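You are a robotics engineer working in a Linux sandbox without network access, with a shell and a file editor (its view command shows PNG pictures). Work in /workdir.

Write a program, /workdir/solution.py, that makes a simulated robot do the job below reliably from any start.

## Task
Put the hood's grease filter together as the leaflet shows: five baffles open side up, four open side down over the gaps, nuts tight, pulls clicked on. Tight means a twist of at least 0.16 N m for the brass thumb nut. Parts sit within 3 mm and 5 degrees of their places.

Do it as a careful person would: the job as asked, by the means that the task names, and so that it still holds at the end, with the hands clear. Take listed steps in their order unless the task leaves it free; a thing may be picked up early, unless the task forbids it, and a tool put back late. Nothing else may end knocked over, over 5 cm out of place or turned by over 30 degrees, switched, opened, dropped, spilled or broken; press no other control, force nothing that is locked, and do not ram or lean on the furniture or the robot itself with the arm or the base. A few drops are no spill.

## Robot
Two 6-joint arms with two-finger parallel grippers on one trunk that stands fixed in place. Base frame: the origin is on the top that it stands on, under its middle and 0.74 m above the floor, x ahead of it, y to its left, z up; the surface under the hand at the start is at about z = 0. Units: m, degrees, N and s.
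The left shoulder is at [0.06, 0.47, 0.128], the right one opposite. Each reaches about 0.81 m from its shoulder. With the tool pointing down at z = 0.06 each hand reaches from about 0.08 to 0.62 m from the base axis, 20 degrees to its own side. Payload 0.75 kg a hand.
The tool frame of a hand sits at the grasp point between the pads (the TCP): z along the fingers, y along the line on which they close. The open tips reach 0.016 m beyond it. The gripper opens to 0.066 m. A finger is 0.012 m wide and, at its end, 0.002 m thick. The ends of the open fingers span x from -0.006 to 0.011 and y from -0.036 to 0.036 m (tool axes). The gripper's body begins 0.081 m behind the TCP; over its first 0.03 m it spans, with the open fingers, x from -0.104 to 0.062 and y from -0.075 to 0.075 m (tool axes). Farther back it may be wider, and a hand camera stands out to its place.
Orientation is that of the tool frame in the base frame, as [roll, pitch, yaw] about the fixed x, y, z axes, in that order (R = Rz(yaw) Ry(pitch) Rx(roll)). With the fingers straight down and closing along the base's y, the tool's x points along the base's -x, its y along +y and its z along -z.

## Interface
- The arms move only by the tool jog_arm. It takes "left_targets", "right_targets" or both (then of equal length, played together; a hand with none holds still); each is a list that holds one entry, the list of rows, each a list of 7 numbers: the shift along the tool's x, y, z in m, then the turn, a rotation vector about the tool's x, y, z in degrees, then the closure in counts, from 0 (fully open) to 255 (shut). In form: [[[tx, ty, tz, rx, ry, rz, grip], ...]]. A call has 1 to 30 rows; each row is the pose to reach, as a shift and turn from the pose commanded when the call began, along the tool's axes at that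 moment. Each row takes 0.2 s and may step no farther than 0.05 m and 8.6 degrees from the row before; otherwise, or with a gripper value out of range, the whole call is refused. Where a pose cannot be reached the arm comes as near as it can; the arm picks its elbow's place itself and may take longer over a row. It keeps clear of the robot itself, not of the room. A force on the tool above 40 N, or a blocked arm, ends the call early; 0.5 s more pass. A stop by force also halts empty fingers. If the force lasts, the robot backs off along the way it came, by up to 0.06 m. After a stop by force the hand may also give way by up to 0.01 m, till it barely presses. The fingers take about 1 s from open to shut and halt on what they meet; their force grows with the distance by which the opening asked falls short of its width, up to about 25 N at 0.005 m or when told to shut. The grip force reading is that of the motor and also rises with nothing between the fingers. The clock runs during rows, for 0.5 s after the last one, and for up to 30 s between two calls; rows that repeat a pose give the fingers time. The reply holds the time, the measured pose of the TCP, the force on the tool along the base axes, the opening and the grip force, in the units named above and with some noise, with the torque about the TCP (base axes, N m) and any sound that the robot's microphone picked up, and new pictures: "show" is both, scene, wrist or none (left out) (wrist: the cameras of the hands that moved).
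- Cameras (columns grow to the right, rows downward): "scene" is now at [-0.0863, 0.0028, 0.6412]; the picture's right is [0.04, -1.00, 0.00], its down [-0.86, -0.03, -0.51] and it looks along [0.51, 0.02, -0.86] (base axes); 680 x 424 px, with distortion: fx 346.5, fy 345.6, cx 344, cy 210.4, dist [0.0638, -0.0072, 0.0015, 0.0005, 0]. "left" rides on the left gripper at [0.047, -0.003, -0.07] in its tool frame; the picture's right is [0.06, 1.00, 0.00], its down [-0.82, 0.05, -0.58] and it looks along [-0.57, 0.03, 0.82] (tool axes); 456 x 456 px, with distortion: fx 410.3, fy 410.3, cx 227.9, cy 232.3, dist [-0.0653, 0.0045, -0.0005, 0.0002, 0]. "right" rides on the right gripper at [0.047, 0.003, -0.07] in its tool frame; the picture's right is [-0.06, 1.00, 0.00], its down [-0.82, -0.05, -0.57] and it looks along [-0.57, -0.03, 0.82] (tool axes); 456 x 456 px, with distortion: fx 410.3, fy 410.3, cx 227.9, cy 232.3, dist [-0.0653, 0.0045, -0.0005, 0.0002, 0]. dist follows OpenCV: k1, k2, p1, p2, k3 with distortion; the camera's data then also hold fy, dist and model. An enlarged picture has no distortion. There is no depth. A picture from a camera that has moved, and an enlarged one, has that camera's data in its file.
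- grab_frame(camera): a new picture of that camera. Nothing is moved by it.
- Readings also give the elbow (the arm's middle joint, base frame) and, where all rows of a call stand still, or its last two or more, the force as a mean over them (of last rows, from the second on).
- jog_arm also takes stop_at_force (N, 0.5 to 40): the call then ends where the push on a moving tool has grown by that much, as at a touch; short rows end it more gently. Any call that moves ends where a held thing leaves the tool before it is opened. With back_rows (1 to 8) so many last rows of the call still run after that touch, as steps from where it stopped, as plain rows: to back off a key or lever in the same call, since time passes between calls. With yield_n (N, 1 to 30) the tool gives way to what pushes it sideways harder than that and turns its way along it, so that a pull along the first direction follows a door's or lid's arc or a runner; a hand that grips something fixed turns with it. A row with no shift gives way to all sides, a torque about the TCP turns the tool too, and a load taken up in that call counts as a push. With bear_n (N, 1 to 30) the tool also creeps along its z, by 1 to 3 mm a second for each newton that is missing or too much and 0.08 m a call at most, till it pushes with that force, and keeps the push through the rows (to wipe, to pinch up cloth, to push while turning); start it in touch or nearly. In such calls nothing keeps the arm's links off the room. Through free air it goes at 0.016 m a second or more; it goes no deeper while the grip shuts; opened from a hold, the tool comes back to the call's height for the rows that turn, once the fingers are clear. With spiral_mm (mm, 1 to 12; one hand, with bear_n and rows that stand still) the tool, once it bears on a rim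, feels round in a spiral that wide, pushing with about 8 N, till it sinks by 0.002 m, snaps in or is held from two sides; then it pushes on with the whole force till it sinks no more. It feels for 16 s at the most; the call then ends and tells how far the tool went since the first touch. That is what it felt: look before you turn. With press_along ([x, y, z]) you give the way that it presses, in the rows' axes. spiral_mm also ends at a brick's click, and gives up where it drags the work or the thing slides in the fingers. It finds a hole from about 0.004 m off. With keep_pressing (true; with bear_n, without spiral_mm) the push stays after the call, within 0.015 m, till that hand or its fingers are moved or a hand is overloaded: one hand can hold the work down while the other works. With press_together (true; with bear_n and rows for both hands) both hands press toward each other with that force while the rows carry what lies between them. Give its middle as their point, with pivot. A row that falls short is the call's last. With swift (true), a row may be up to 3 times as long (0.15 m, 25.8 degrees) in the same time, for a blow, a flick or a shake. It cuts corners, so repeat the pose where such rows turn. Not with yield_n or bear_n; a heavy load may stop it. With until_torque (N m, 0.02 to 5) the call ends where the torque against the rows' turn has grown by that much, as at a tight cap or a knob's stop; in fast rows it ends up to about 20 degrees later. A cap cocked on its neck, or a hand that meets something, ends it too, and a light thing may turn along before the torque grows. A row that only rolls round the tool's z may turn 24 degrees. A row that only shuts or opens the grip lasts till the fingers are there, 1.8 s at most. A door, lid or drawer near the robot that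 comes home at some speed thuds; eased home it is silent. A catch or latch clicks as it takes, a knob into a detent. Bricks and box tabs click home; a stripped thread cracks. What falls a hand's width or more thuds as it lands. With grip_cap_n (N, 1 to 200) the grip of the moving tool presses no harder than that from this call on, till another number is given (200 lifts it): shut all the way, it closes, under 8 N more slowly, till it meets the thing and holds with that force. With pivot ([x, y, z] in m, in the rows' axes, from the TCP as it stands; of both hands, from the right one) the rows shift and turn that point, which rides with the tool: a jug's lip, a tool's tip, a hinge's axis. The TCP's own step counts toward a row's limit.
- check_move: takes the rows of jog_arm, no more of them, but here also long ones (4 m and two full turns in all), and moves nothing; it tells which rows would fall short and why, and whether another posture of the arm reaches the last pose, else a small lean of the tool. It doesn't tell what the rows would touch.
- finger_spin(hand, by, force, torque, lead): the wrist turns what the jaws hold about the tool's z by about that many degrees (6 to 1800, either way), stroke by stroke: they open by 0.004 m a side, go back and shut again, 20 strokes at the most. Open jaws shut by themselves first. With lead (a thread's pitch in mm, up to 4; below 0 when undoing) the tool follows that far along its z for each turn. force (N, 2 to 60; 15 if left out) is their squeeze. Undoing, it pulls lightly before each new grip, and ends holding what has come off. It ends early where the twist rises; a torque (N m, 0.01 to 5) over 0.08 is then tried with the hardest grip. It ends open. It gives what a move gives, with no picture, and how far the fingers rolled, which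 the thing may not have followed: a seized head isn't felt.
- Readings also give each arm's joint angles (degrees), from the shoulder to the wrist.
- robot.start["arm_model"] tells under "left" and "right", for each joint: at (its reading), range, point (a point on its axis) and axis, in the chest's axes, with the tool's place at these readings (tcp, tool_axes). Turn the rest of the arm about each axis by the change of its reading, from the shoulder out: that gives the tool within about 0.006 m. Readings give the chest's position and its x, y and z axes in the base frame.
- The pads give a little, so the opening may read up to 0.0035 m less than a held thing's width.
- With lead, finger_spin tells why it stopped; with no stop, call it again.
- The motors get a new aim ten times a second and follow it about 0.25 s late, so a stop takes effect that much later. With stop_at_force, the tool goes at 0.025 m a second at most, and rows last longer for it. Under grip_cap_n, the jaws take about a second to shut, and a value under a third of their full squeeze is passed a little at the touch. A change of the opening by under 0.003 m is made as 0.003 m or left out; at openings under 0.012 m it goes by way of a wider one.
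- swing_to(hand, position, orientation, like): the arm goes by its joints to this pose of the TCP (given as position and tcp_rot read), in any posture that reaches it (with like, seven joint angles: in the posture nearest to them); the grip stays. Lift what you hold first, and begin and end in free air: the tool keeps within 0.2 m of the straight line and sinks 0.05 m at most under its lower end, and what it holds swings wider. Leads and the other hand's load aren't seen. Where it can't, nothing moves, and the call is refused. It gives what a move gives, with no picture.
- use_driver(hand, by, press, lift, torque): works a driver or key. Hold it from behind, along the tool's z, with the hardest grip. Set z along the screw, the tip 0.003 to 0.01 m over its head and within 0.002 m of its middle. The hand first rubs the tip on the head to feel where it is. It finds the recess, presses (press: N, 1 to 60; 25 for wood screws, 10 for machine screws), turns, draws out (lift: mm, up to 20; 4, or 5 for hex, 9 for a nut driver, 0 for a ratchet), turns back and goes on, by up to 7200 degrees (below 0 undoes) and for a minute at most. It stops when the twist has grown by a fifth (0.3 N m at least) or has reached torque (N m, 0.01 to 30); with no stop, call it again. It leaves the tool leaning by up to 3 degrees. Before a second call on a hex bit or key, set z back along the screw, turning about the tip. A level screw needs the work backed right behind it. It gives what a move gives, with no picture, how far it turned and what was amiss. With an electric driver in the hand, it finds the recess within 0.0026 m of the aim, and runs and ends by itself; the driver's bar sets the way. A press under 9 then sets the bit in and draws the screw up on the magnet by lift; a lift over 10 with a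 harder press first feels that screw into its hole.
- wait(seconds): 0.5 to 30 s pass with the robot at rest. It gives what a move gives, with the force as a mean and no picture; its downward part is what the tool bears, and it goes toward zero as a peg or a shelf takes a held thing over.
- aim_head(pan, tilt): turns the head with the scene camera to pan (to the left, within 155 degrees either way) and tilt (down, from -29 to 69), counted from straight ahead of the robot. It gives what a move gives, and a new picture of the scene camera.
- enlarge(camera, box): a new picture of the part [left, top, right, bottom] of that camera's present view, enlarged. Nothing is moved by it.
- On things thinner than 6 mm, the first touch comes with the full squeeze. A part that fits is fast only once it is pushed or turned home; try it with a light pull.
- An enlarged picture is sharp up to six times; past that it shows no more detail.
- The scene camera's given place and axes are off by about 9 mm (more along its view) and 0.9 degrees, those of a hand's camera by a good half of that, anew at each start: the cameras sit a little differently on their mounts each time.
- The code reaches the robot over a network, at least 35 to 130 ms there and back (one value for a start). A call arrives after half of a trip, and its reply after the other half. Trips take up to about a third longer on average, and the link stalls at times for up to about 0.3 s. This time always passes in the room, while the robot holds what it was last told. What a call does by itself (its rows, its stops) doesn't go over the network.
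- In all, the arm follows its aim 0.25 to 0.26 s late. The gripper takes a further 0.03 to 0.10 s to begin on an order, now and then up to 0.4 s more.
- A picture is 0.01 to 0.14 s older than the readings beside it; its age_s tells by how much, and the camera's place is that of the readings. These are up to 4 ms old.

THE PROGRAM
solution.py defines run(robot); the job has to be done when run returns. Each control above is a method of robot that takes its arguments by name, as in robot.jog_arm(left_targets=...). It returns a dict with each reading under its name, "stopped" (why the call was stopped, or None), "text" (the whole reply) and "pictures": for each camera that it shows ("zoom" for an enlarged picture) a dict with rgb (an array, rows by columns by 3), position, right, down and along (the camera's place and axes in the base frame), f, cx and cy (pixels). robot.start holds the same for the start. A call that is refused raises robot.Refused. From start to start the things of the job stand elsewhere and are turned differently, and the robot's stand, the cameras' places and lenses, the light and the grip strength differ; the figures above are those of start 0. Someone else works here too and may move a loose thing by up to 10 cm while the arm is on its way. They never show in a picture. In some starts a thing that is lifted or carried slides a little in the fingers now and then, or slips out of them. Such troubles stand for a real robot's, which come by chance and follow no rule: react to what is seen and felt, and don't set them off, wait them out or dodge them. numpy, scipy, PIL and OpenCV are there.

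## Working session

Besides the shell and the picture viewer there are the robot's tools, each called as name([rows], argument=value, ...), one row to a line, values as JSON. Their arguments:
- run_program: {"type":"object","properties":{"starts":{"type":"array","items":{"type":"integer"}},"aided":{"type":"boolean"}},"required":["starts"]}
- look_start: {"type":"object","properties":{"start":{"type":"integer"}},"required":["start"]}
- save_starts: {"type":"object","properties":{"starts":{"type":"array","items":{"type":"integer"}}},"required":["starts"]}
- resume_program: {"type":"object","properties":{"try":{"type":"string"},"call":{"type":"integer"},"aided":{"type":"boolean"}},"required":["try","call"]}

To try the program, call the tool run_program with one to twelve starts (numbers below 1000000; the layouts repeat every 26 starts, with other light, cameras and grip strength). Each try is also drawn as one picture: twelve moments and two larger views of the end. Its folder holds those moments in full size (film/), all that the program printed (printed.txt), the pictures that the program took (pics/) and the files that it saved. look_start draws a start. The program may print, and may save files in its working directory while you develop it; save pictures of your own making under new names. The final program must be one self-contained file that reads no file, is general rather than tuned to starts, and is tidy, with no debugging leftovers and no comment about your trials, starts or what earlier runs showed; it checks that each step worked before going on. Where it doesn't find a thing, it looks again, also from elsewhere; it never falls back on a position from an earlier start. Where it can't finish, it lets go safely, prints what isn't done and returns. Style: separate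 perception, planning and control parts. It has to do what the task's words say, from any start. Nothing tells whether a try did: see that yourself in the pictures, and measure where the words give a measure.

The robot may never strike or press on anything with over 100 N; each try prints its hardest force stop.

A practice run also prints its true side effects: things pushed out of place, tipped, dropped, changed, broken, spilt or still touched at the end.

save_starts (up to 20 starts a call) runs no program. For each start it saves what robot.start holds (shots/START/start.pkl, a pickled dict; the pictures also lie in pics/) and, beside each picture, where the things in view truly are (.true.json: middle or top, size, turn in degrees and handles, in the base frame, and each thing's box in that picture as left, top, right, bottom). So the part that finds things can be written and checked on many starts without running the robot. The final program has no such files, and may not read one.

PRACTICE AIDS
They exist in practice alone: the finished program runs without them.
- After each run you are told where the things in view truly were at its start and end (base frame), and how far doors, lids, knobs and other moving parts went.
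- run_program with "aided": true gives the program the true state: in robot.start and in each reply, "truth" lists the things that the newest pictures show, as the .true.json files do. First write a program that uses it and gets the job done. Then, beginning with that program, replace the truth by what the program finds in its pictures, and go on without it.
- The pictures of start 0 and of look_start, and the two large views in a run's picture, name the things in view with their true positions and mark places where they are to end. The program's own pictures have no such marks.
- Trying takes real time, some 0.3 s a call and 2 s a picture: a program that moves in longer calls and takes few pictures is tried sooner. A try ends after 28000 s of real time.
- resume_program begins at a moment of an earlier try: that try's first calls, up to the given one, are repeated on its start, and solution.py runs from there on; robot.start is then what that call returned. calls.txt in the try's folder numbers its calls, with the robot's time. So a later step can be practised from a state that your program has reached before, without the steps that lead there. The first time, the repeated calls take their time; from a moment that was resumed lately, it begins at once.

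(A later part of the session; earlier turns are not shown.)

```bash
cd /workdir; wc -l src/*.py dev/*.py; cat src/a_geometry.py src/b_models.py
```

```text
   219 src/a_geometry.py
   205 src/b_models.py
   170 src/c_fit.py
   165 src/d_belief.py
   168 src/e_eyes.py
   207 src/f_finder.py
   284 src/g_planner.py
   128 src/h_arm.py
   326 src/i_skills.py
   166 src/j_job.py
    51 dev/armfit.py
    22 dev/armfit2.py
    35 dev/cad.py
    20 dev/cad2.py
    35 dev/cad3.py
    45 dev/cad4.py
    10 dev/crop.py
    10 dev/edit.py
    44 dev/exp9.py
    14 dev/fing.py
    15 dev/fing2.py
    46 dev/fing3.py
    43 dev/fing4.py
     9 dev/fr.py
   126 dev/helpers.py
    47 dev/lib0.py
     6 dev/load.py
    13 dev/meas0.py
    10 dev/mm.py
    15 dev/mont.py
    15 dev/pm.py
    43 dev/reg.py
    23 dev/replay.py
    13 dev/summ.py
     9 dev/t1.py
    26 dev/t2.py
    24 dev/t3.py
    16 dev/t4.py
    22 dev/t5.py
    29 dev/t6.py
    36 dev/t7.py
    31 dev/t8.py
    11 dev/t9.py
    26 dev/x.py
  2978 total
"""Assembles the cooker hood's grease filter with two arms.

The file has five parts: geometry, part models, perception, control and planning.
Lengths are in metres, angles in radians unless a name says otherwise, and a pose is a 4 x 4 matrix.
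"""
import copy
import functools
import itertools
import math

import cv2
import numpy as np
from scipy.optimize import linear_sum_assignment
from scipy.spatial import ConvexHull
from scipy.spatial.transform import Rotation

MM = 0.001
DEG = math.pi / 180
X, Y, Z = np.eye(3)
SIDES = ("left", "right")


# ======================================================================================
# Geometry
# ======================================================================================

def rot(vector):
    """Rotation matrix of a rotation vector."""
    return cv2.Rodrigues(np.asarray(vector, float))[0]


def rotvec(matrix):
    return Rotation.from_matrix(matrix[:3, :3]).as_rotvec()


def pose(position=(0, 0, 0), rotation=None):
    result = np.eye(4)
    result[:3, 3] = position
    if rotation is not None:
        result[:3, :3] = rotation[:3, :3]
    return result


def shift(x=0.0, y=0.0, z=0.0):
    return pose((x, y, z))


def turn(axis, angle):
    return pose(rotation=rot(np.asarray(axis) * angle))


def flat(x, y, z, yaw):
    return pose((x, y, z), rot(Z * yaw))


def inv(t):
    return pose(-t[:3, :3].T @ t[:3, 3], t[:3, :3].T)


def nudge(six):
    """The small pose given by a shift and a rotation vector."""
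    return pose(six[:3], rot(six[3:6]))


def offset(t):
    """Shift and rotation vector of a pose."""
    return np.r_[t[:3, 3], rotvec(t)]


def moved(t, six):
    """The pose shifted and turned about its own origin, along the world's axes."""
    return pose(t[:3, 3] + six[:3], rot(six[3:6]) @ t[:3, :3])


def gap(start, end):
    """What `moved` needs to get from one pose to the other."""
    return np.r_[end[:3, 3] - start[:3, 3], rotvec(end[:3, :3] @ start[:3, :3].T)]


def between(start, end, share):
    return moved(start, gap(start, end) * share)


def about(point, t):
    """The same motion, with its turn made about a point."""
    return pose(point) @ t @ pose(-np.asarray(point))


def carry(t, points):
    """Points moved by a pose, or by each of a stack of poses."""
    return np.asarray(points, float) @ np.swapaxes(t[..., :3, :3], -1, -2) + t[..., None, :3, 3]


def norm(vector):
    return float(np.linalg.norm(vector))


def unit(vector):
    return np.asarray(vector, float) / norm(vector)


def wrap(angle, period=2 * math.pi):
    return (angle + period / 2) % period - period / 2


def heading(t):
    """Direction of a pose's x axis, seen from above."""
    return math.atan2(t[1, 0], t[0, 0])


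def spread(shift_mm, turn_deg):
    """Six standard deviations; each argument is one number or three."""
    return np.r_[np.ones(3) * shift_mm * MM, np.ones(3) * turn_deg * DEG]


def box(x, y, z):
    return np.array(list(itertools.product(x, y, z)), float)


def lathe(profile, x=0.0, y=0.0, sides=24):
    """Corners of an upright round body with the given (radius, height) rings."""
    angles = np.arange(sides) * 2 * math.pi / sides
    return np.array([[x + r * math.cos(a), y + r * math.sin(a), z] for r, z in profile for a in angles])


class Shape:
    """A union of convex solids (given by their corners, in mm), with points sampled along its edges."""

    def __init__(self, solids, holes=(), step=2.0):
        hulls = [ConvexHull(np.asarray(corners) * MM) for corners in solids]
        faces = [np.unique(hull.equations.round(7), axis=0) for hull in hulls]
        self.solids = [(planes, hull.points[hull.vertices]) for planes, hull in zip(faces, hulls)]
        self.corners = np.vstack([corners for _, corners in self.solids])
        self.triangles = np.vstack([hull.points[hull.simplices] for hull in hulls])
        self.planes = np.vstack(faces)
        self.first_plane = np.cumsum([0] + [len(f) for f in faces[:-1]])
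        edges = [edge for hull in hulls for edge in self._hull_edges(hull, step * MM)]
        edges += [self._hole_edge(*hole) for hole in holes]
        points, tangents, side_a, side_b, kind = (np.concatenate(column) for column in zip(*edges))
        edge = np.concatenate([np.full(len(e[0]), i) for i, e in enumerate(edges)])
        keep = (kind == self.RIM) | self._on_outline(points, tangents, kind)
        self.points, self.tangents, self.kind, self.edge = points[keep], tangents[keep], kind[keep], edge[keep]
        self.side_a, self.side_b = side_a[keep], side_b[keep]

    CREASE, ROUND, RIM = 0, 1, 2

    def _hull_edges(self, hull, step):
        for i, (triangle, neighbours) in enumerate(zip(hull.simplices, hull.neighbors)):
            for k, j in enumerate(neighbours):
                a, b = hull.equations[i, :3], hull.equations[j, :3]
                if j < i or a @ b > 0.9999:
                    continue
                start, end = hull.points[np.delete(triangle, k)]
                count = max(1, round(norm(end - start) / step))
                points = start + np.outer((np.arange(count) + 0.5) / count, end - start)
                kind = self.ROUND if a @ b > math.cos(32 * DEG) else self.CREASE
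                yield (points, *(np.tile(v, (count, 1)) for v in (unit(end - start), a, b)), np.full(count, kind))

    def _hole_edge(self, x, y, z, radius, facing):
        angles = np.arange(16) * math.pi / 8
        tangents = np.c_[-np.sin(angles), np.cos(angles), np.zeros(16)]
        normals = np.tile(Z * facing, (16, 1))
        return lathe([(radius, z)], x, y, 16) * MM, tangents, normals, normals, np.full(16, self.RIM)

    def _on_outline(self, points, tangents, kind):
        """False where an edge of one solid is buried in the union or lies in one of its faces."""
        u = np.cross(tangents, unit([0.31, 0.57, 0.76]))
        u /= np.linalg.norm(u, axis=1, keepdims=True)
        v = np.cross(tangents, u)
        angles = np.arange(12) * math.pi / 6 + 0.05
        filled = sum((self.distance(points + 0.1 * MM * (u * math.cos(a) + v * math.sin(a))) < 0).astype(int)
                     for a in angles)
        return np.where(kind == self.ROUND, filled <= 6, (filled != 6) & (filled < 12))

    def joined(self, pieces):
        """The edges and faces of this shape together with those of other (shape, pose) pieces."""
        whole = copy.copy(self)
        for shape, place in pieces:
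            rotation, normals = place[:3, :3].T, shape.planes[:, :3] @ place[:3, :3].T
            added = dict(points=carry(place, shape.points), tangents=shape.tangents @ rotation,
                         side_a=shape.side_a @ rotation, side_b=shape.side_b @ rotation,
                         kind=shape.kind, edge=shape.edge + whole.edge.max() + 1,
                         planes=np.c_[normals, shape.planes[:, 3] - normals @ place[:3, 3]],
                         first_plane=shape.first_plane + len(whole.planes))
            for name, values in added.items():
                setattr(whole, name, np.concatenate([getattr(whole, name), values]))
        return whole

    @functools.cache
    def skin(self, step):
        """The corners, and points all over the surface about a step apart."""
        points = []
        for a, b, c in self.triangles:
            shares = np.linspace(0, 1, math.ceil(2 * max(norm(b - a), norm(c - a), norm(c - b)) / step) + 1)
            u, v = (grid.reshape(-1, 1) for grid in np.meshgrid(shares, shares))
            points.append(a + u * (b - a) + u * v * (c - b))
        points = np.vstack(points)
        return np.vstack([self.corners, points[np.unique(points // step, axis=0, return_index=True)[1]]])

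    def distance(self, points):
        """A lower bound of the distance from the surface; negative inside."""
        heights = points @ self.planes[:, :3].T + self.planes[:, 3]
        return np.maximum.reduceat(heights, self.first_plane, axis=1).min(axis=1)

    def hides(self, eye, points, margin=-0.12 * MM):
        """Whether the shape, grown by the margin, lies between the eye and each point."""
        at_eye = self.planes[:, :3] @ eye + self.planes[:, 3] - margin
        slope = (points - eye) @ self.planes[:, :3].T
        slope[np.abs(slope) < 1e-12] = 1e-12
        crossing = -at_eye / slope
        enter = np.maximum.reduceat(np.where(slope < 0, crossing, 0.0), self.first_plane, axis=1)
        leave = np.minimum.reduceat(np.where(slope > 0, crossing, 1.0), self.first_plane, axis=1)
        return (np.maximum(enter, 0.0) < np.minimum(leave, 1.0)).any(axis=1)

    def facing(self, eye):
        """Indices of the edge points that can show to an eye, before hiding is considered."""
        towards = eye - self.points
        a, b = (towards * self.side_a).sum(axis=1) > 0, (towards * self.side_b).sum(axis=1) > 0
        return np.flatnonzero(np.where(self.kind == self.ROUND, a != b, a | b))
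# ======================================================================================
# Models of the parts and of the robot
# ======================================================================================

def frame_solids():
    """The frame, with its origin on the table under its middle and x along the baffles."""
    for s in (1, -1):
        yield box((s * 106.7, s * 136), (-144, 144), (0, 28))
        yield box((-106.7, 106.7), (s * 126.2, s * 144), (0, 28))
        yield box((s * 89, s * 106.7), (-126.2, 126.2), (0, 4))
        yield lathe([(3, 28), (3, 38)], 0, s * 135, 16)
        for y in (-100, 100):
            yield lathe([(3, 28), (3, 49)], s * 121, y, 16)
        for k in range(-4, 5):
            y, foot = 24 * k, 21.7 if k % 2 else 4
            yield np.vstack([box((s * 99, s * 106.7), (y - 2.75, y + 2.75), (foot, 25)),
                             box((s * 100.5, s * 106.7), (y - 1.2, y + 1.2), (28.1,))])
            if k % 2:
                yield box((s * 91, s * 106.7), (y - 5.8, y + 5.8), (4, foot))


def baffle_solids():
    """A baffle with its open side up: two walls and a web with a notch in each end."""
    yield box((-97.3, 97.3), (-3.3, 3.3), (-7, -6.5))
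    for s in (1, -1):
        yield box((-105, 105), (s * 15.5, s * 16), (-7, 7))
        yield box((-105, 105), (s * 3.3, s * 15.5), (-7, -6.5))


FRAME = Shape(frame_solids())
BAFFLE = Shape(baffle_solids())
BAR = Shape([box((-144, 144), (-18, 18), (-3, 3))],
            holes=[(x, 0, 3 * face, 3.35, face) for x in (-100, 100) for face in (1, -1)])
NUT = Shape([lathe([(12.9, -3.2), (12.9, 5.5), (11.9, 6.5)]), lathe([(8, -6.5), (8, -3.2)])],
            holes=[(0, 0, 6.5, 3.3, 1), (0, 0, -6.5, 3.3, -1)])
PULL = Shape([lathe([(12.3, 1), (12.3, 9.5), (10, 12.3), (7, 13.6), (3, 14)]), lathe([(5.7, -3), (5.7, 1)]),
              lathe([(7.8, -14), (7.8, -8), (5.7, -3)])])
LEAFLET = Shape([[(x, y, z) for y in (-210, 210) for x, z in ((0, 0), (102, 279), (104, 0))]], step=6)
BACKDROP = Shape([[(x, y, z) for y in (-222, 222) for x, z in ((-10, 0), (95, 290), (170, 290), (170, 0))],
                  box((165, 400), (-900, 900), (0, 900))], step=300)
MAT = Shape([box((-152, 152), (-149, 149), (0, 9))], step=4)
BAR_RESTS = Shape([box((x - 7, x + 7), (-23, 23), (-12, -3)) for x in (-60, 60)], step=50)

GRIPPER = Shape([box((-32, 32), (-75, 75), (-115, -81)), box((-126, -32), (-25, 25), (-150, -81)),
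                 box((32, 62), (-15, 15), (-110, -58)), box((-35, 35), (-35, 35), (-235, -115))], step=12)
LINK = Shape([box((-32, 32), (-28, 28), (0, 300))], step=30)
ARM_BASE = Shape([lathe([(115, 0), (115, 22)], sides=12), lathe([(75, 0), (75, 170)], sides=12),
                  box((-205, 0), (-70, 70), (0, 70))], step=100)
HEAD_POLE = Shape([lathe([(55, 0), (55, 700)], sides=12)], step=300)
FINGER_TIP = 16 * MM
FINGER_MIDDLE = 4 * MM
PINCH = np.array([FINGER_MIDDLE, 0, FINGER_TIP - 4 * MM])
FULL_OPENING = 66 * MM


@functools.cache
def fingers(opening_mm):
    sections = ((16, (-1.3, 9.2), (0, 1.5)), (-50, (-25.5, 25), (6.8, 25)), (-81, (-25.5, 28), (10, 34)))
    return Shape([[(x, s * (opening_mm / 2 + y), z) for z, xs, ys in sections for x in xs for y in ys]
                  for s in (1, -1)], step=8)


@functools.cache
def finger_faces(opening_mm):
    """The outlines of the fingers' inner faces, which the hand's own camera sees."""
    corners = ((-1.3, -0.1, 16), (9.2, -0.1, 16), (20.3, 7, -50), (-25.5, 6.7, -50))
    return Shape([[(x, s * (opening_mm / 2 + y), z) for x, y, z in corners] for s in (1, -1)])


@functools.cache
def hand_probes(opening_mm):
    """Points all over the fingers and the gripper; those near the fingertips lie closer together."""
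    fine = fingers(opening_mm).skin(4 * MM)
    return np.vstack([fine[fine[:, 2] > -28 * MM], fingers(opening_mm).skin(20 * MM), GRIPPER.skin(25 * MM)])


class Kind:
    """A sort of thing: its shape, the turns that leave it unchanged, how it can lie, and how it can be held.

    A grip is the tool's pose in the part's axes; the fingers close along the part's y, over `width`.
    `ends` are the points by which a misfit is measured, and `outlines` the rectangles that it shows from above.
    """

    def __init__(self, name, count, shape, symmetries, rests, ends, outlines=(), width=0.0, mass=0.0, grips=()):
        self.name, self.count, self.shape, self.width, self.mass = name, count, shape, width * MM, mass
        self.symmetries, self.rests, self.grips = np.array(symmetries), rests, np.array(grips)
        self.ends, self.outlines = np.array(ends) * MM, np.array(outlines) * MM
        self.is_round = not outlines

    def resting(self, rest, x, y, level, yaw=0.0):
        """The pose in which it lies in this way on a level surface."""
        return flat(x, y, level - carry(rest, self.shape.corners)[:, 2].min(), yaw) @ rest


def grip_at(x, z, depth, approach_deg):
    """The grip whose fingertips reach `depth` beyond a point of the part (mm), coming from that far off its z."""
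    return (shift(x * MM, 0, z * MM) @ turn(Y, math.pi + approach_deg * DEG)
            @ shift(-FINGER_MIDDLE, 0, depth * MM - FINGER_TIP))


def both_ends(x):
    return [(-x, 0, 0), (x, 0, 0)]


UPRIGHT, INVERTED = np.eye(4), turn(X, math.pi)
SPINS = [turn(Z, k * 15 * DEG) for k in range(24)]
HALF_TURNS = SPINS[::12]
LEANS, ALL_ROUND = range(-30, 31, 10), np.arange(-180, 180, 7.5)

FRAMES = Kind("frame", 1, FRAME, [UPRIGHT], [UPRIGHT], both_ends(121), [(272, 288), (213.4, 252.4)], width=36.5,
              grips=[flat(-117.7 * MM, 0, 0, yaw * DEG) @ grip_at(0, 23, 4, lean) for yaw in (90, -90) for lean in LEANS])
MATS = Kind("mat", 2, MAT, HALF_TURNS, [UPRIGHT], both_ends(150), [(304, 298)])
LEAFLETS = Kind("leaflet", 1, LEAFLET, [UPRIGHT], [UPRIGHT], both_ends(50), [(104, 420)])
BAFFLES = Kind("baffle", 9, BAFFLE, HALF_TURNS, [UPRIGHT, INVERTED], both_ends(105), [(210, 32)], width=32, mass=0.05,
               grips=[grip_at(x, 0, 4, side + lean) for side in (0, 180) for x in range(-75, 76, 15) for lean in LEANS])
BARS = Kind("clamp bar", 2, BAR, HALF_TURNS + [s @ INVERTED for s in HALF_TURNS], [UPRIGHT], both_ends(100),
            [(288, 36)], width=36, mass=0.15, grips=[grip_at(x, 0, 2.5, lean) for x in range(-45, 46, 15) for lean in LEANS])
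NUTS = Kind("thumb nut", 4, NUT, SPINS, [UPRIGHT, INVERTED] + [s @ turn(Y, 55 * DEG) for s in SPINS[::3]],
            [(0, 0, -6.5)], width=25, mass=0.03, grips=[grip_at(0, 0.5, 3, approach) for approach in ALL_ROUND])
PULLS = Kind("pull", 2, PULL, SPINS, [UPRIGHT, INVERTED] + [s @ turn(Y, 90 * DEG) for s in SPINS[::3]],
             [(0, 0, -14)], width=24, mass=0.01, grips=[grip_at(0, 5, 5, approach) for approach in ALL_ROUND])
KINDS = (FRAMES, LEAFLETS, BARS, MATS, BAFFLES, NUTS, PULLS)


class Seat:
    """A part's place in the frame.

    Merely laid on, the part rests `proud` above it. From `entry` above that, it may meet the frame on its way down.
    If it stays more than `caught` too high, it has come to rest on something else.
    """

    def __init__(self, name, kind, place_mm, rotation, entry_mm, caught_mm, proud_mm=0.0):
        self.name, self.kind = name, kind
        self.entry, self.caught, self.proud = entry_mm * MM, caught_mm * MM, proud_mm * MM
        self.place = pose(np.array(place_mm) * MM, rotation)
        self.thing, self.done = None, False

    def above(self, height):
        """The part's pose in the frame's axes, this far above where it rests when laid on."""
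        return shift(z=self.proud + height) @ self.place


def leaflet_steps():
    """The seats of each step of the leaflet, in its order."""
    return [[Seat("lower baffle", BAFFLES, (0, y, 11), UPRIGHT, 24, 9) for y in range(-96, 97, 48)],
            [Seat("upper baffle", BAFFLES, (0, y, 17), INVERTED, 19, 3.5) for y in range(-72, 73, 48)],
            [Seat("clamp bar", BARS, (x, 0, 31), turn(Z, 90 * DEG), 21, 3) for x in (-121, 121)],
            [Seat("thumb nut", NUTS, (x, y, 40.5), UPRIGHT, 8.5, 4, 6.5) for x in (-121, 121) for y in (-100, 100)],
            [Seat("pull", PULLS, (0, y, 42), UPRIGHT, 9, 4, 1) for y in (-135, 135)]]


class Linkage:
    """An arm's geometry. Its joints are waist, shoulder, elbow, forearm roll, wrist pitch and wrist roll."""

    UPPER_ARM, FOREARM, HAND = 0.3059, 0.3, 0.2
    WAIST_INWARD, WAIST_OUTWARD, STRAIGHTEST = 75.5 * DEG, 63.5 * DEG, 16 * DEG

    def __init__(self, shoulder):
        self.shoulder = np.asarray(shoulder, float)
        self.outward = math.copysign(1, shoulder[1])
        waist = sorted([self.outward * self.WAIST_OUTWARD, -self.outward * self.WAIST_INWARD])
        self.lowest = np.r_[waist[0], -88 * DEG, self.STRAIGHTEST, np.radians([-170, 14, -172])]
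        self.highest = np.r_[waist[1], np.radians([78, 162, 170, 122, 172])]

    def links(self, joints):
        """Poses of the upper arm at the shoulder, the forearm at the elbow, and the tool."""
        waist, shoulder, elbow, twist, pitch, roll = joints
        upper = rot(Z * waist) @ rot(Y * shoulder)
        fore = upper @ rot(Y * elbow)
        hand = fore @ rot(Z * twist) @ rot(Y * pitch) @ rot(Z * roll)
        middle = self.shoulder + self.UPPER_ARM * upper[:, 2]
        return (pose(self.shoulder, upper), pose(middle, fore),
                pose(middle + self.FOREARM * fore[:, 2] + self.HAND * hand[:, 2], hand))

    def tool(self, joints):
        return self.links(joints)[2]

    def solve(self, tool):
        """Joint angles, elbow up, for a tool pose or a stack of them; the elbow is straight if it is too far."""
        x, y, z = np.moveaxis(tool[..., :3, 3] - self.HAND * tool[..., :3, 2] - self.shoulder, -1, 0)
        a, b = self.UPPER_ARM, self.FOREARM
        waist = np.arctan2(y, x)
        elbow = np.arccos(np.clip((x * x + y * y + z * z - a * a - b * b) / (2 * a * b), -1, 1))
        shoulder = np.arctan2(np.hypot(x, y), z) - np.arctan2(b * np.sin(elbow), a + b * np.cos(elbow))
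        outward = np.stack([np.cos(waist), np.sin(waist), 0 * waist], axis=-1)
        c, s = np.cos(shoulder + elbow)[..., None], np.sin(shoulder + elbow)[..., None]
        m = np.stack([c * outward - s * Z, np.cross(Z, outward), s * outward + c * Z], axis=-2) @ tool[..., :3, :3]
        return np.stack([waist, shoulder, elbow, np.arctan2(m[..., 1, 2], m[..., 0, 2]),
                         np.arccos(np.clip(m[..., 2, 2], -1, 1)), np.arctan2(m[..., 2, 1], -m[..., 2, 0])], axis=-1)

    def leeway(self, joints):
        """How far each joint is from the nearer end of its range."""
        return np.minimum(joints - self.lowest, self.highest - joints)

    def weight_torques(self, joints, load):
        """What the arm's own weight and a load at the fingers (kg) ask of each joint, in N m."""
        upper, fore, tool = self.links(joints)
        elbow, tip = fore[:3, 3], tool[:3, 3]
        wrist = tip - self.HAND * tool[:3, 2]
        masses = [(0.8, (self.shoulder + elbow) / 2), (0.9, (elbow + wrist) / 2), (0.9, (wrist + tip) / 2), (load, tip)]
        pitch_axis = fore[:3, :3] @ rot(Z * joints[3]) @ Y
        axes = [(self.shoulder, upper[:3, 1], 0), (elbow, upper[:3, 1], 1), (wrist, fore[:3, 2], 2), (wrist, pitch_axis, 2)]
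        torques = [sum(9.81 * mass * np.cross(Z, centre - point) @ axis for mass, centre in masses[first:])
                   for point, axis, first in axes]
        return np.r_[0.0, torques, 0.0]
```

```bash
cd /workdir; cat src/c_fit.py src/d_belief.py
```

```text
# ======================================================================================
# Perception: fitting shapes to pictures
# ======================================================================================

def edge_field(log_picture):
    """Edge strength between 0 and 1 at each pixel, as a vector at twice the angle of the edge's normal."""
    smooth = cv2.GaussianBlur(log_picture, (0, 0), 0.9)
    gx, gy = (cv2.Sobel(smooth, cv2.CV_32F, dx, 1 - dx, scale=0.125) for dx in (1, 0))
    xx, yy, xy = (cv2.GaussianBlur((a * b).mean(axis=2), (0, 0), 0.9) for a, b in ((gx, gx), (gy, gy), (gx, gy)))
    floor = 4 * float(np.median(xx + yy)) + 0.012 ** 2
    return np.dstack([xx - yy, 2 * xy]) / (xx + yy + floor)[..., None]


class View:
    """One picture with its lens and the camera pose that the robot reports for it."""

    def __init__(self, picture):
        self.rgb = np.ascontiguousarray(picture["rgb"])
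        self.size = np.array(self.rgb.shape[1::-1])
        self.focal = np.array([picture["f"], picture.get("fy", picture["f"])], float)
        self.centre = np.array([picture["cx"], picture["cy"]], float) - 0.5
        self.lens = np.array(picture.get("dist", np.zeros(5)), float)
        axes = np.c_[picture["right"], picture["down"], picture["along"]]
        self.reported = pose(picture["position"], Rotation.from_matrix(axes).as_matrix())
        self.log = np.log(self.rgb.astype(np.float32) + 20.0)
        self._maps = {}

    def project(self, points):
        """Pixels of points given in the camera's axes."""
        xy = points[:, :2] / np.maximum(points[:, 2:], 1e-3)
        if self.lens.any():
            k1, k2, p1, p2, _ = self.lens
            x, y = np.clip(xy, -2.0, 2.0).T
            r2 = x * x + y * y
            radial = 1 + k1 * r2 + k2 * r2 * r2
            xy = np.c_[x * radial + 2 * p1 * x * y + p2 * (r2 + 2 * x * x),
                       y * radial + 2 * p2 * x * y + p1 * (r2 + 2 * y * y)]
        return xy * self.focal + self.centre

    def rays(self, pixels):
        """Directions, in the camera's axes, of the given pixels."""
        matrix = np.array([[self.focal[0], 0, self.centre[0]], [0, self.focal[1], self.centre[1]], [0, 0, 1]])
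        xy = cv2.undistortPoints(np.asarray(pixels, float).reshape(-1, 1, 2), matrix, self.lens).reshape(-1, 2)
        return np.c_[xy, np.ones(len(xy))]

    def contains(self, pixels, border=3):
        return ((pixels >= border) & (pixels <= self.size - 1 - border)).all(axis=1)

    def edge_map(self, blur):
        if 0 not in self._maps:
            self._maps[0] = edge_field(self.log)
        if blur not in self._maps:
            self._maps[blur] = cv2.GaussianBlur(self._maps[0], (0, 0), blur)
        return self._maps[blur]

    def edge_profiles(self, pixels, normals, reach):
        """Strength of steps and thin lines across each pixel, at half-pixel offsets along its normal."""
        across = np.arange(-reach - 3, reach + 3.1, 0.5)
        along = np.array([-2.0, -1.0, 0.0, 1.0, 2.0])
        grid = (pixels[:, None, None] + across[None, None, :, None] * normals[:, None, None]
                + along[None, :, None, None] * (normals[:, ::-1] * [-1, 1])[:, None, None])
        grid = grid.reshape(len(pixels), -1, 2).astype(np.float32)
        values = cv2.remap(self.log, grid, None, cv2.INTER_LINEAR, borderMode=cv2.BORDER_REPLICATE)
        values = values.reshape(len(pixels), len(along), -1, 3).mean(axis=1)
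        s = np.arange(-3, 3.1, 0.5) / 0.9
        odd, even = s * np.exp(-s * s / 2), (1 - s * s) * np.exp(-s * s / 2)
        even -= even.mean()
        windows = np.lib.stride_tricks.sliding_window_view(values, len(s), axis=1)
        energy = (windows @ odd) ** 2 + 0.8 * (windows @ even) ** 2
        return across[6:-6], np.sqrt(energy.mean(axis=2)) / odd.clip(0).sum()


class Fit:
    """Lays the edges of a shape on a picture.

    `place` gives the shape's pose in the camera's axes from six unknowns of zero mean and unit deviation, and
    `blockers` gives from them the (shape, pose, margin) of whatever may hide it. `support` is the share of the
    edges that were found, `extent` tells how much of the shape was in sight, and `merit` weighs both for
    comparing fits.
    """

    MOST_POINTS, BY_CHANCE = 500, 0.38

    def __init__(self, view, shape, place, blockers):
        self.view, self.shape, self.place, self.blockers = view, shape, place, blockers
        self.unknowns, self.information = np.zeros(6), np.zeros((6, 6))
        self.support = self.extent = 0.0
        if self._choose() and self._search() and self._choose():
            for reach in (5, 4, 3, 2, 2, 2):
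                self._refine(reach)
        self.merit = (self.support - self.BY_CHANCE) * self.extent - 0.7 * float(self.unknowns @ self.unknowns)

    def _choose(self):
        """Picks the edge points that should be visible, and tells whether there are enough."""
        shape, view, in_camera = self.shape, self.view, self.place(self.unknowns)
        eye = inv(in_camera)[:3, 3]
        index = shape.facing(eye)
        points = carry(in_camera, shape.points[index])
        pixels = view.project(points)
        ahead = view.project(points + MM * shape.tangents[index] @ in_camera[:3, :3].T) - pixels
        good = view.contains(pixels) & (points[:, 2] > 0.02)
        good &= np.linalg.norm(ahead, axis=1) > 0.3 * MM * view.focal[0] / np.maximum(points[:, 2], 0.02)
        cells = np.c_[pixels // 5, np.arctan2(ahead[:, 1], ahead[:, 0]) % math.pi // 0.8, shape.edge[index]][good]
        index = index[good][np.unique(cells, axis=0, return_index=True)[1]]
        index = np.random.default_rng(0).permutation(index)[:3 * self.MOST_POINTS]
        index = index[~shape.hides(eye, shape.points[index])]
        for other, placed, margin in self.blockers(self.unknowns):
            to_other = inv(placed)
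            index = index[~other.hides(to_other[:3, 3], carry(to_other @ in_camera, shape.points[index]), margin)]
        self.chosen = index[:self.MOST_POINTS]
        edges = shape.edge[self.chosen]
        self.weight = np.bincount(edges, minlength=1)[edges] ** -0.4
        self.extent = float(self.weight.sum())
        return len(self.chosen) >= 6

    def pixels(self, unknowns, ahead=0.0):
        points = self.shape.points[self.chosen] + ahead * self.shape.tangents[self.chosen]
        return self.view.project(carry(self.place(unknowns), points))

    def _linearise(self):
        """Pixels of the chosen points, their edge normals, and how the pixels move with the unknowns."""
        pixels = self.pixels(self.unknowns)
        along = self.pixels(self.unknowns, 0.1 * MM) - pixels
        normals = along[:, ::-1] * [-1, 1] / (np.linalg.norm(along, axis=1, keepdims=True) + 1e-12)
        slopes = np.stack([self.pixels(self.unknowns + step) - pixels for step in np.eye(6) * 0.01], axis=2) / 0.01
        return pixels, normals, slopes

    def _search(self, tries=1200):
        """Coarse to fine random search for the place where most edge points meet edges of their direction."""
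        random = np.random.default_rng(1)
        pixels, normals, slopes = self._linearise()
        nx, ny = normals.T
        direction = (np.c_[nx * nx - ny * ny, 2 * nx * ny] * self.weight[:, None] / self.extent).astype(np.float32)
        slopes = slopes.reshape(-1, 6)
        gains, modes = np.linalg.eigh(2 * slopes.T @ slopes / len(slopes))
        gains = np.sqrt(gains.clip(1e-9))

        def scores(steps, blur):
            grid = (pixels.ravel() + steps @ slopes.T).astype(np.float32).reshape(len(steps), -1, 2)
            found = cv2.remap(self.view.edge_map(blur), grid, None, cv2.INTER_LINEAR).reshape(len(steps), -1)
            return found @ direction.ravel() * max(1.0, blur / 2) - 0.004 * (steps ** 2).sum(axis=1)

        steps = np.vstack([np.zeros(6), random.normal(size=(2 * tries, 6))])
        for blur in [b for b in (14, 9, 6, 4, 4, 2.5, 2.5) if b < 0.45 * gains.max()] + [1.5, 1.5, 1.0]:
            best = steps[np.argsort(-scores(steps, blur))[:tries // 20]]
            parents = best[(len(best) * random.random(tries) ** 2).astype(int)]
            scale = np.minimum(0.6, blur / gains) * random.uniform(0.2, 1.1, (tries, 1))
            steps = np.vstack([best, parents + (random.normal(size=parents.shape) * scale) @ modes.T])
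        self.unknowns = steps[np.argmax(scores(steps, 1.0))]
        return True

    def _refine(self, reach):
        """One robust least-squares step towards the nearest strong edges."""
        pixels, normals, slopes = self._linearise()
        offsets, strength = self.view.edge_profiles(pixels, normals, reach + 1)
        middle = strength[:, 1:-1]
        peak = (middle >= strength[:, :-2]) & (middle > strength[:, 2:])
        merit = peak * middle / (middle + 0.08) * np.exp(-0.5 * (offsets[1:-1] / (0.7 * reach)) ** 2)
        row, best = np.arange(len(pixels)), merit.argmax(axis=1)
        before, at, after = (strength[row, best + k] for k in range(3))
        misses = offsets[best + 1] + 0.25 * ((before - after) / (before - 2 * at + after - 1e-9)).clip(-1, 1)
        weights = self.weight * peak[row, best] * at ** 2 / (at ** 2 + 0.045 ** 2) * self.view.contains(pixels, 1)
        self.found = weights * (np.abs(misses) < 1.6) / self.weight
        self.support = float(self.found @ self.weight / self.extent)
        rows, step = np.einsum("ni,nik->nk", normals, slopes), np.zeros(6)
        for _ in range(4):
            robust = weights / (1 + ((misses - rows @ step) / (0.45 * reach)) ** 2) / 1.3 ** 2
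            self.information = rows.T @ (rows * robust[:, None])
            step = np.linalg.solve(self.information + np.eye(6), rows.T @ (robust * misses) - self.unknowns)
        self.unknowns = self.unknowns + step
# ======================================================================================
# Perception: what the robot believes about itself and the things
# ======================================================================================

class Belief:
    """A Kalman filter over the small errors of every calibration and pose, kept in blocks of six."""

    def __init__(self):
        self.mean, self.covariance = np.zeros(0), np.zeros((0, 0))

    def add(self, deviations):
        block = np.arange(6) + len(self.mean)
        self.mean, self.covariance = np.pad(self.mean, (0, 6)), np.pad(self.covariance, (0, 6))
        self.loosen(block, deviations)
        return block

    def loosen(self, block, deviations, axes=np.eye(3)):
        """Adds doubt along and about the given axes."""
        modes = np.kron(np.eye(2), axes) * deviations
        self.covariance[np.ix_(block, block)] += modes @ modes.T

    def fade(self, block, keep, deviations):
        """Keeps a share of what is known of a block and replaces the rest by fresh uncertainty."""
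        self.mean[block] *= keep
        self.covariance[block] *= keep
        self.covariance[:, block] *= keep
        self.loosen(block, deviations * math.sqrt(1 - keep ** 2))

    def modes(self, body, other):
        """The six independent changes of the state that make up the doubt about one body's pose in another's axes."""
        index = np.union1d(body.unknowns, other.unknowns)
        back = inv(inv(other.pose()) @ body.pose())
        slopes = np.zeros((6, len(self.mean)))
        for i in index:
            state = self.mean.copy()
            state[i] += 1e-5
            slopes[:, i] = offset(back @ inv(other.pose(state)) @ body.pose(state)) * [1, 1, 1, 0.1, 0.1, 0.1] / 1e-5
        variances, directions = np.linalg.eigh(slopes @ self.covariance @ slopes.T)
        return self.covariance @ slopes.T @ directions / np.sqrt(variances.clip(1e-14))

    def fit(self, view, camera, body, shape, blockers):
        """Fits a body's shape to a picture, within the present doubt.

        `blockers` gives, for a state, the (shape, pose, margin) of whatever may hide the body.
        """
        modes = self.modes(body, camera)

        def place(unknowns):
            state = self.mean + modes @ unknowns
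            return inv(camera.pose(state)) @ body.pose(state)

        def in_the_way(unknowns):
            state = self.mean + modes @ unknowns
            to_camera = inv(camera.pose(state))
            return [(other, to_camera @ placed, margin) for other, placed, margin in blockers(state)]

        fit = Fit(view, shape, place, in_the_way)
        fit.modes = modes
        return fit

    def accept(self, fit):
        self.mean = self.mean + fit.modes @ fit.unknowns
        self.covariance -= fit.modes @ (np.eye(6) - np.linalg.inv(np.eye(6) + fit.information)) @ fit.modes.T


class Body:
    """Something whose pose, on a parent or in the room, is known up to one block of the belief."""

    def __init__(self, belief, parent, nominal, deviations):
        self.belief, self.parent, self.nominal = belief, parent, nominal
        self.block = belief.add(deviations)

    def put(self, parent, nominal, deviations):
        """Starts afresh from a pose in the parent's axes."""
        self.parent, self.nominal = parent, nominal
        self.belief.fade(self.block, 0.0, deviations)

    def loosen(self, deviations):
        """Adds doubt along and about its own axes."""
        self.belief.loosen(self.block, deviations)

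    @property
    def unknowns(self):
        return np.r_[self.block, self.parent.unknowns] if self.parent else self.block

    def local(self, state=None):
        return self.nominal @ nudge((self.belief.mean if state is None else state)[self.block])

    def pose(self, state=None):
        return self.parent.pose(state) @ self.local(state) if self.parent else self.local(state)


class Hand:
    """Where an arm's tool truly is, given what its motors read: the arm's base, its joints' zeros and its
    camera all sit a little off, and some slack changes with the posture."""

    SLACK = np.radians([0.07, 0.08, 0.08, 0.15, 0.15, 0.15])

    def __init__(self, belief, side, start):
        self.belief, self.side = belief, side
        shoulder = np.add(start["chest position"], start["arm_model"][side]["point"][1])
        self.linkage = Linkage(shoulder)
        self.base = Body(belief, None, pose(shoulder), spread(5, 0.4))
        self.zeros = belief.add(np.radians([1.5, 1.5, 1.5, 3.5, 2.5, 3.5]))
        self.slack = belief.add(self.SLACK)
        self.camera = Body(belief, self, np.eye(4), spread((3, 3, 6), 0.35))
        self.unknowns = np.r_[self.base.block, self.zeros, self.slack]
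        self.mounts = []
        self.joints = None
        self.read(start)

    def read(self, reply):
        """Takes over the readings of a reply."""
        angles = Rotation.from_euler("xyz", reply[self.side + "_tcp_rot"], degrees=True)
        self.reading = pose(reply[self.side + "_position"], angles.as_matrix())
        self.opening = reply[self.side + "_gripper_width"]
        self._move_to(self.linkage.solve(self.reading))

    def read_view(self, view):
        """Takes the posture from the pose that came with the hand's picture, which is finer than the reading."""
        self.mounts.append(offset(inv(self.reading) @ view.reported))
        self.camera.nominal = nudge(np.median(self.mounts, axis=0))
        self._move_to(self.linkage.solve(view.reported @ inv(self.camera.nominal)))

    def _move_to(self, joints):
        if self.joints is not None:
            self.belief.fade(self.slack, math.exp(-norm(joints - self.joints) / (40 * DEG)), self.SLACK)
        self.joints = joints

    def _stand(self, state):
        return self.base.pose(state) @ pose(-self.linkage.shoulder)

    def links(self, joints, state=None):
        """True poses of the upper arm, the forearm and the tool at these readings."""
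        state = self.belief.mean if state is None else state
        stand = self._stand(state)
        return [stand @ link for link in self.linkage.links(joints + state[self.zeros] + state[self.slack])]

    def pose(self, state=None):
        return self.links(self.joints, state)[2]

    def solids(self, joints, state=None):
        """The (shape, pose) of the arm's pieces, with the fingers first."""
        upper, fore, tool = self.links(joints, state)
        return [(fingers(round(self.opening / MM)), tool), (GRIPPER, tool), (LINK, fore), (LINK, upper)]

    def joints_for(self, target):
        """The readings at which the tool truly has this pose (or each of a stack), whether or not they are possible."""
        state = self.belief.mean
        joints = self.linkage.solve(inv(self._stand(state)) @ target)
        joints = np.where(joints[..., 2:3] == 0, joints, joints - state[self.zeros] - state[self.slack])
        return wrap(joints)

    def leeway(self, target):
        """How far each joint stays inside its range at this pose, or at each of a stack."""
        return self.linkage.leeway(self.joints_for(target))

    def leaned(self, target):
        """The pose, leaning about the fingertips towards the shoulder as far as is needed to reach it."""
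        if self.joints_for(target)[2] > Linkage.STRAIGHTEST:
            return target
        axis = unit(np.cross(-target[:3, 2], self.linkage.shoulder - target[:3, 3]))
        tips = carry(target, [PINCH])[0]
        poses = np.array([about(tips, turn(axis, angle)) @ target for angle in np.arange(0, 50, 0.25) * DEG])
        return poses[np.argmax(self.joints_for(poses)[:, 2] > Linkage.STRAIGHTEST)]
```

```bash
cd /workdir; cat src/e_eyes.py
```

```text
# ======================================================================================
# Perception: the bench and the things on it
# ======================================================================================

class Thing(Body):
    """The frame, a part, a mat or the leaflet. Its parent is the hand that holds it or the frame that it sits in."""

    def __init__(self, belief, kind):
        super().__init__(belief, None, np.eye(4), spread(0, 0))
        self.kind, self.shape = kind, kind.shape
        self.found, self.setbacks = False, 0

    def set_loose(self, place, deviations):
        """Starts afresh from a pose in the room; the doubt is along its heading, across it and upward."""
        self.put(None, place, spread(0, 0))
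        self.belief.loosen(self.block, deviations, place[:3, :3].T @ rot(Z * heading(place)))

    def misfit(self, target):
        """How far its ends are from those at a target pose: the most sideways, and the highest."""
        misses = carry(self.pose(), self.kind.ends) - carry(target, self.kind.ends)
        return float(np.hypot(misses[:, 0], misses[:, 1]).max()), float(misses[:, 2].max())


class Relief:
    """The height of whatever stands on the table, as a grid."""

    CELL = 1.5 * MM
    CORNER, SIZE = np.array([-0.24, -0.9]), np.array([760, 1200])

    def __init__(self, solids):
        self.tight = np.zeros(self.SIZE, np.float32)
        for shape, place in solids:
            for planes, corners in shape.solids:
                normals = planes[:, :3] @ place[:3, :3].T
                self._add(normals, planes[:, 3] - normals @ place[:3, 3], carry(place, corners))
        self.roomy = cv2.dilate(self.tight, np.ones((5, 5)))

    def _cells(self, points):
        return ((points[..., :2] - self.CORNER) / self.CELL + 0.5).astype(int).clip(0, self.SIZE - 1)

    def _add(self, normals, offsets, corners):
        low, high = self._cells(corners.min(axis=0) - self.CELL), self._cells(corners.max(axis=0) + self.CELL) + 1
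        xs, ys = (self.CORNER[k] + self.CELL * np.arange(low[k], high[k]) for k in (0, 1))
        offsets = offsets - 0.6 * self.CELL * np.hypot(normals[:, 0], normals[:, 1])
        room = -(xs[:, None, None] * normals[:, 0] + ys[:, None] * normals[:, 1] + offsets)
        up = normals[:, 2] > 1e-4
        top = (room[..., up] / normals[up, 2]).min(axis=2)
        inside = (room[..., ~up] >= top[..., None] * normals[~up, 2]).all(axis=2)
        window = self.tight[low[0]:high[0], low[1]:high[1]]
        np.maximum(window, np.where(inside, np.minimum(top, corners[:, 2].max()), 0), out=window)

    def under(self, points, roomy=False):
        """The heights at these points; `roomy` counts in what stands a few millimetres beside them."""
        cells = self._cells(points)
        return (self.roomy if roomy else self.tight)[cells[..., 0], cells[..., 1]]

    def headroom(self, points, roomy=False):
        """How far the lowest of each set of points stays above it."""
        return (points[..., 2] - self.under(points, roomy)).min(axis=-1)


class Bench:
    """Everything that is known about the robot's arms and what stands around them."""

    def __init__(self, start):
        self.belief = Belief()
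        self.hands = {side: Hand(self.belief, side, start) for side in SIDES}
        self.things = [Thing(self.belief, kind) for kind in KINDS for _ in range(kind.count)]
        self.frame, self.leaflet = self.things[:2]
        self.fixtures = [(HEAD_POLE, np.eye(4))]
        self.fixtures += [(ARM_BASE, shift(*hand.linkage.shoulder[:2])) for hand in self.hands.values()]

    def found(self):
        return [thing for thing in self.things if thing.found]

    def missing(self, kind):
        return [thing for thing in self.things if thing.kind is kind and not thing.found]

    def loose(self, kind):
        return [thing for thing in self.found() if thing.kind is kind and thing.parent is None]

    def held(self, side):
        return next((thing for thing in self.found() if thing.parent is self.hands[side]), None)

    def relief(self, without=()):
        """The relief of all that is not held. The leaflet counts with a margin and with the wall behind it."""
        standing = [thing for thing in self.found() if thing not in without and not isinstance(thing.parent, Hand)]
        return Relief(self.fixtures + [(BACKDROP if thing is self.leaflet else thing.shape, thing.pose())
                                       for thing in standing])


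class Eyes:
    """Takes pictures and corrects the belief by them."""

    def __init__(self, link, bench):
        self.link, self.bench, self.belief, self.hands = link, bench, bench.belief, bench.hands
        self.wide = View(link.reply["pictures"]["scene"])
        self.head = Body(self.belief, None, self.wide.reported, spread((4.5, 4.5, 8), 0.6))
        for side, hand in self.hands.items():
            hand.read_view(View(link.reply["pictures"][side]))

    def from_hand(self, side):
        hand = self.hands[side]
        view = View(self.link.call("grab_frame", camera=side)["pictures"][side])
        hand.read_view(view)
        view.camera = hand.camera
        return view

    def aim_head(self, point):
        x, y, z = point - self.head.pose()[:3, 3]
        pan, tilt = math.atan2(point[1], point[0] + 0.12) / DEG, math.atan2(-z, math.hypot(x, y)) / DEG
        self.wide = View(self.link.call("aim_head", pan=pan, tilt=min(tilt, 68.0))["pictures"]["scene"])
        self.head.nominal = self.wide.reported

    def from_head(self, points, border=0.02):
        """An enlarged picture of the head's camera that holds these points."""
        if not self.wide.contains(self.wide.project(carry(inv(self.head.pose()), points)), 15).all():
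            self.aim_head(points.mean(axis=0))
        local = carry(inv(self.head.pose()), points)
        pixels = self.wide.project(local)
        half = np.ptp(pixels, axis=0) / 2 + border * self.wide.focal / local[:, 2].mean()
        half = np.clip((half / self.wide.size).max(), 1 / 12, 0.45) * self.wide.size
        middle = np.clip((pixels.min(axis=0) + pixels.max(axis=0)) / 2, half, self.wide.size - half)
        corners = np.r_[middle - half, middle + half].round().astype(int).tolist()
        view = View(self.link.call("enlarge", camera="scene", box=corners)["pictures"]["zoom"])
        self.head.nominal, view.camera = view.reported, self.head
        return view

    def blockers(self, view, thing, state=None):
        """The (shape, pose, margin) of whatever may hide a thing in a picture."""
        others = [other for other in self.bench.found() if thing not in (other, other.parent) and other.kind is not MATS]
        found = [(other.shape, other.pose(state), -0.12 * MM) for other in others]
        for hand in self.hands.values():
            solids = hand.solids(hand.joints, state)
            found.append((*solids[0], 1.5 * MM))
            if view.camera is not hand.camera:
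                found += [(*solid, 5 * MM) for solid in solids[1:]]
        return found

    def fit(self, view, thing):
        """Fits a thing to a picture, together with the parts that sit in it."""
        shape = thing.shape.joined([(part.shape, part.local()) for part in self.bench.found() if part.parent is thing])
        return self.belief.fit(view, view.camera, thing, shape, functools.partial(self.blockers, view, thing))

    def see(self, view, thing, least=0.55, jump=None):
        """Whether the picture shows the thing about where it is believed to be; if so, the belief learns from it.

        With `jump`, the thing may also have moved by about that much since it was last seen.
        """
        fit, before = self.fit(view, thing), self.belief.covariance.copy()
        if jump is not None and fit.extent > (45 if thing.kind is FRAMES else 0):
            thing.loosen(jump)
            other = self.fit(view, thing)
            if other.support >= least and other.merit > fit.merit + 0.8 * math.sqrt(other.extent):
                fit = other
            else:
                self.belief.covariance = before
        if fit.support >= least:
            self.belief.accept(fit)
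        return fit.support >= least

    def see_fingers(self, view, side):
        """Finds where the hand's camera sits by the outline of the empty fingers."""
        hand = self.hands[side]
        fit = self.belief.fit(view, hand.camera, hand, finger_faces(round(hand.opening / MM)), lambda state: [])
        if fit.support >= 0.7:
            self.belief.accept(fit)
        return fit.support >= 0.7
```

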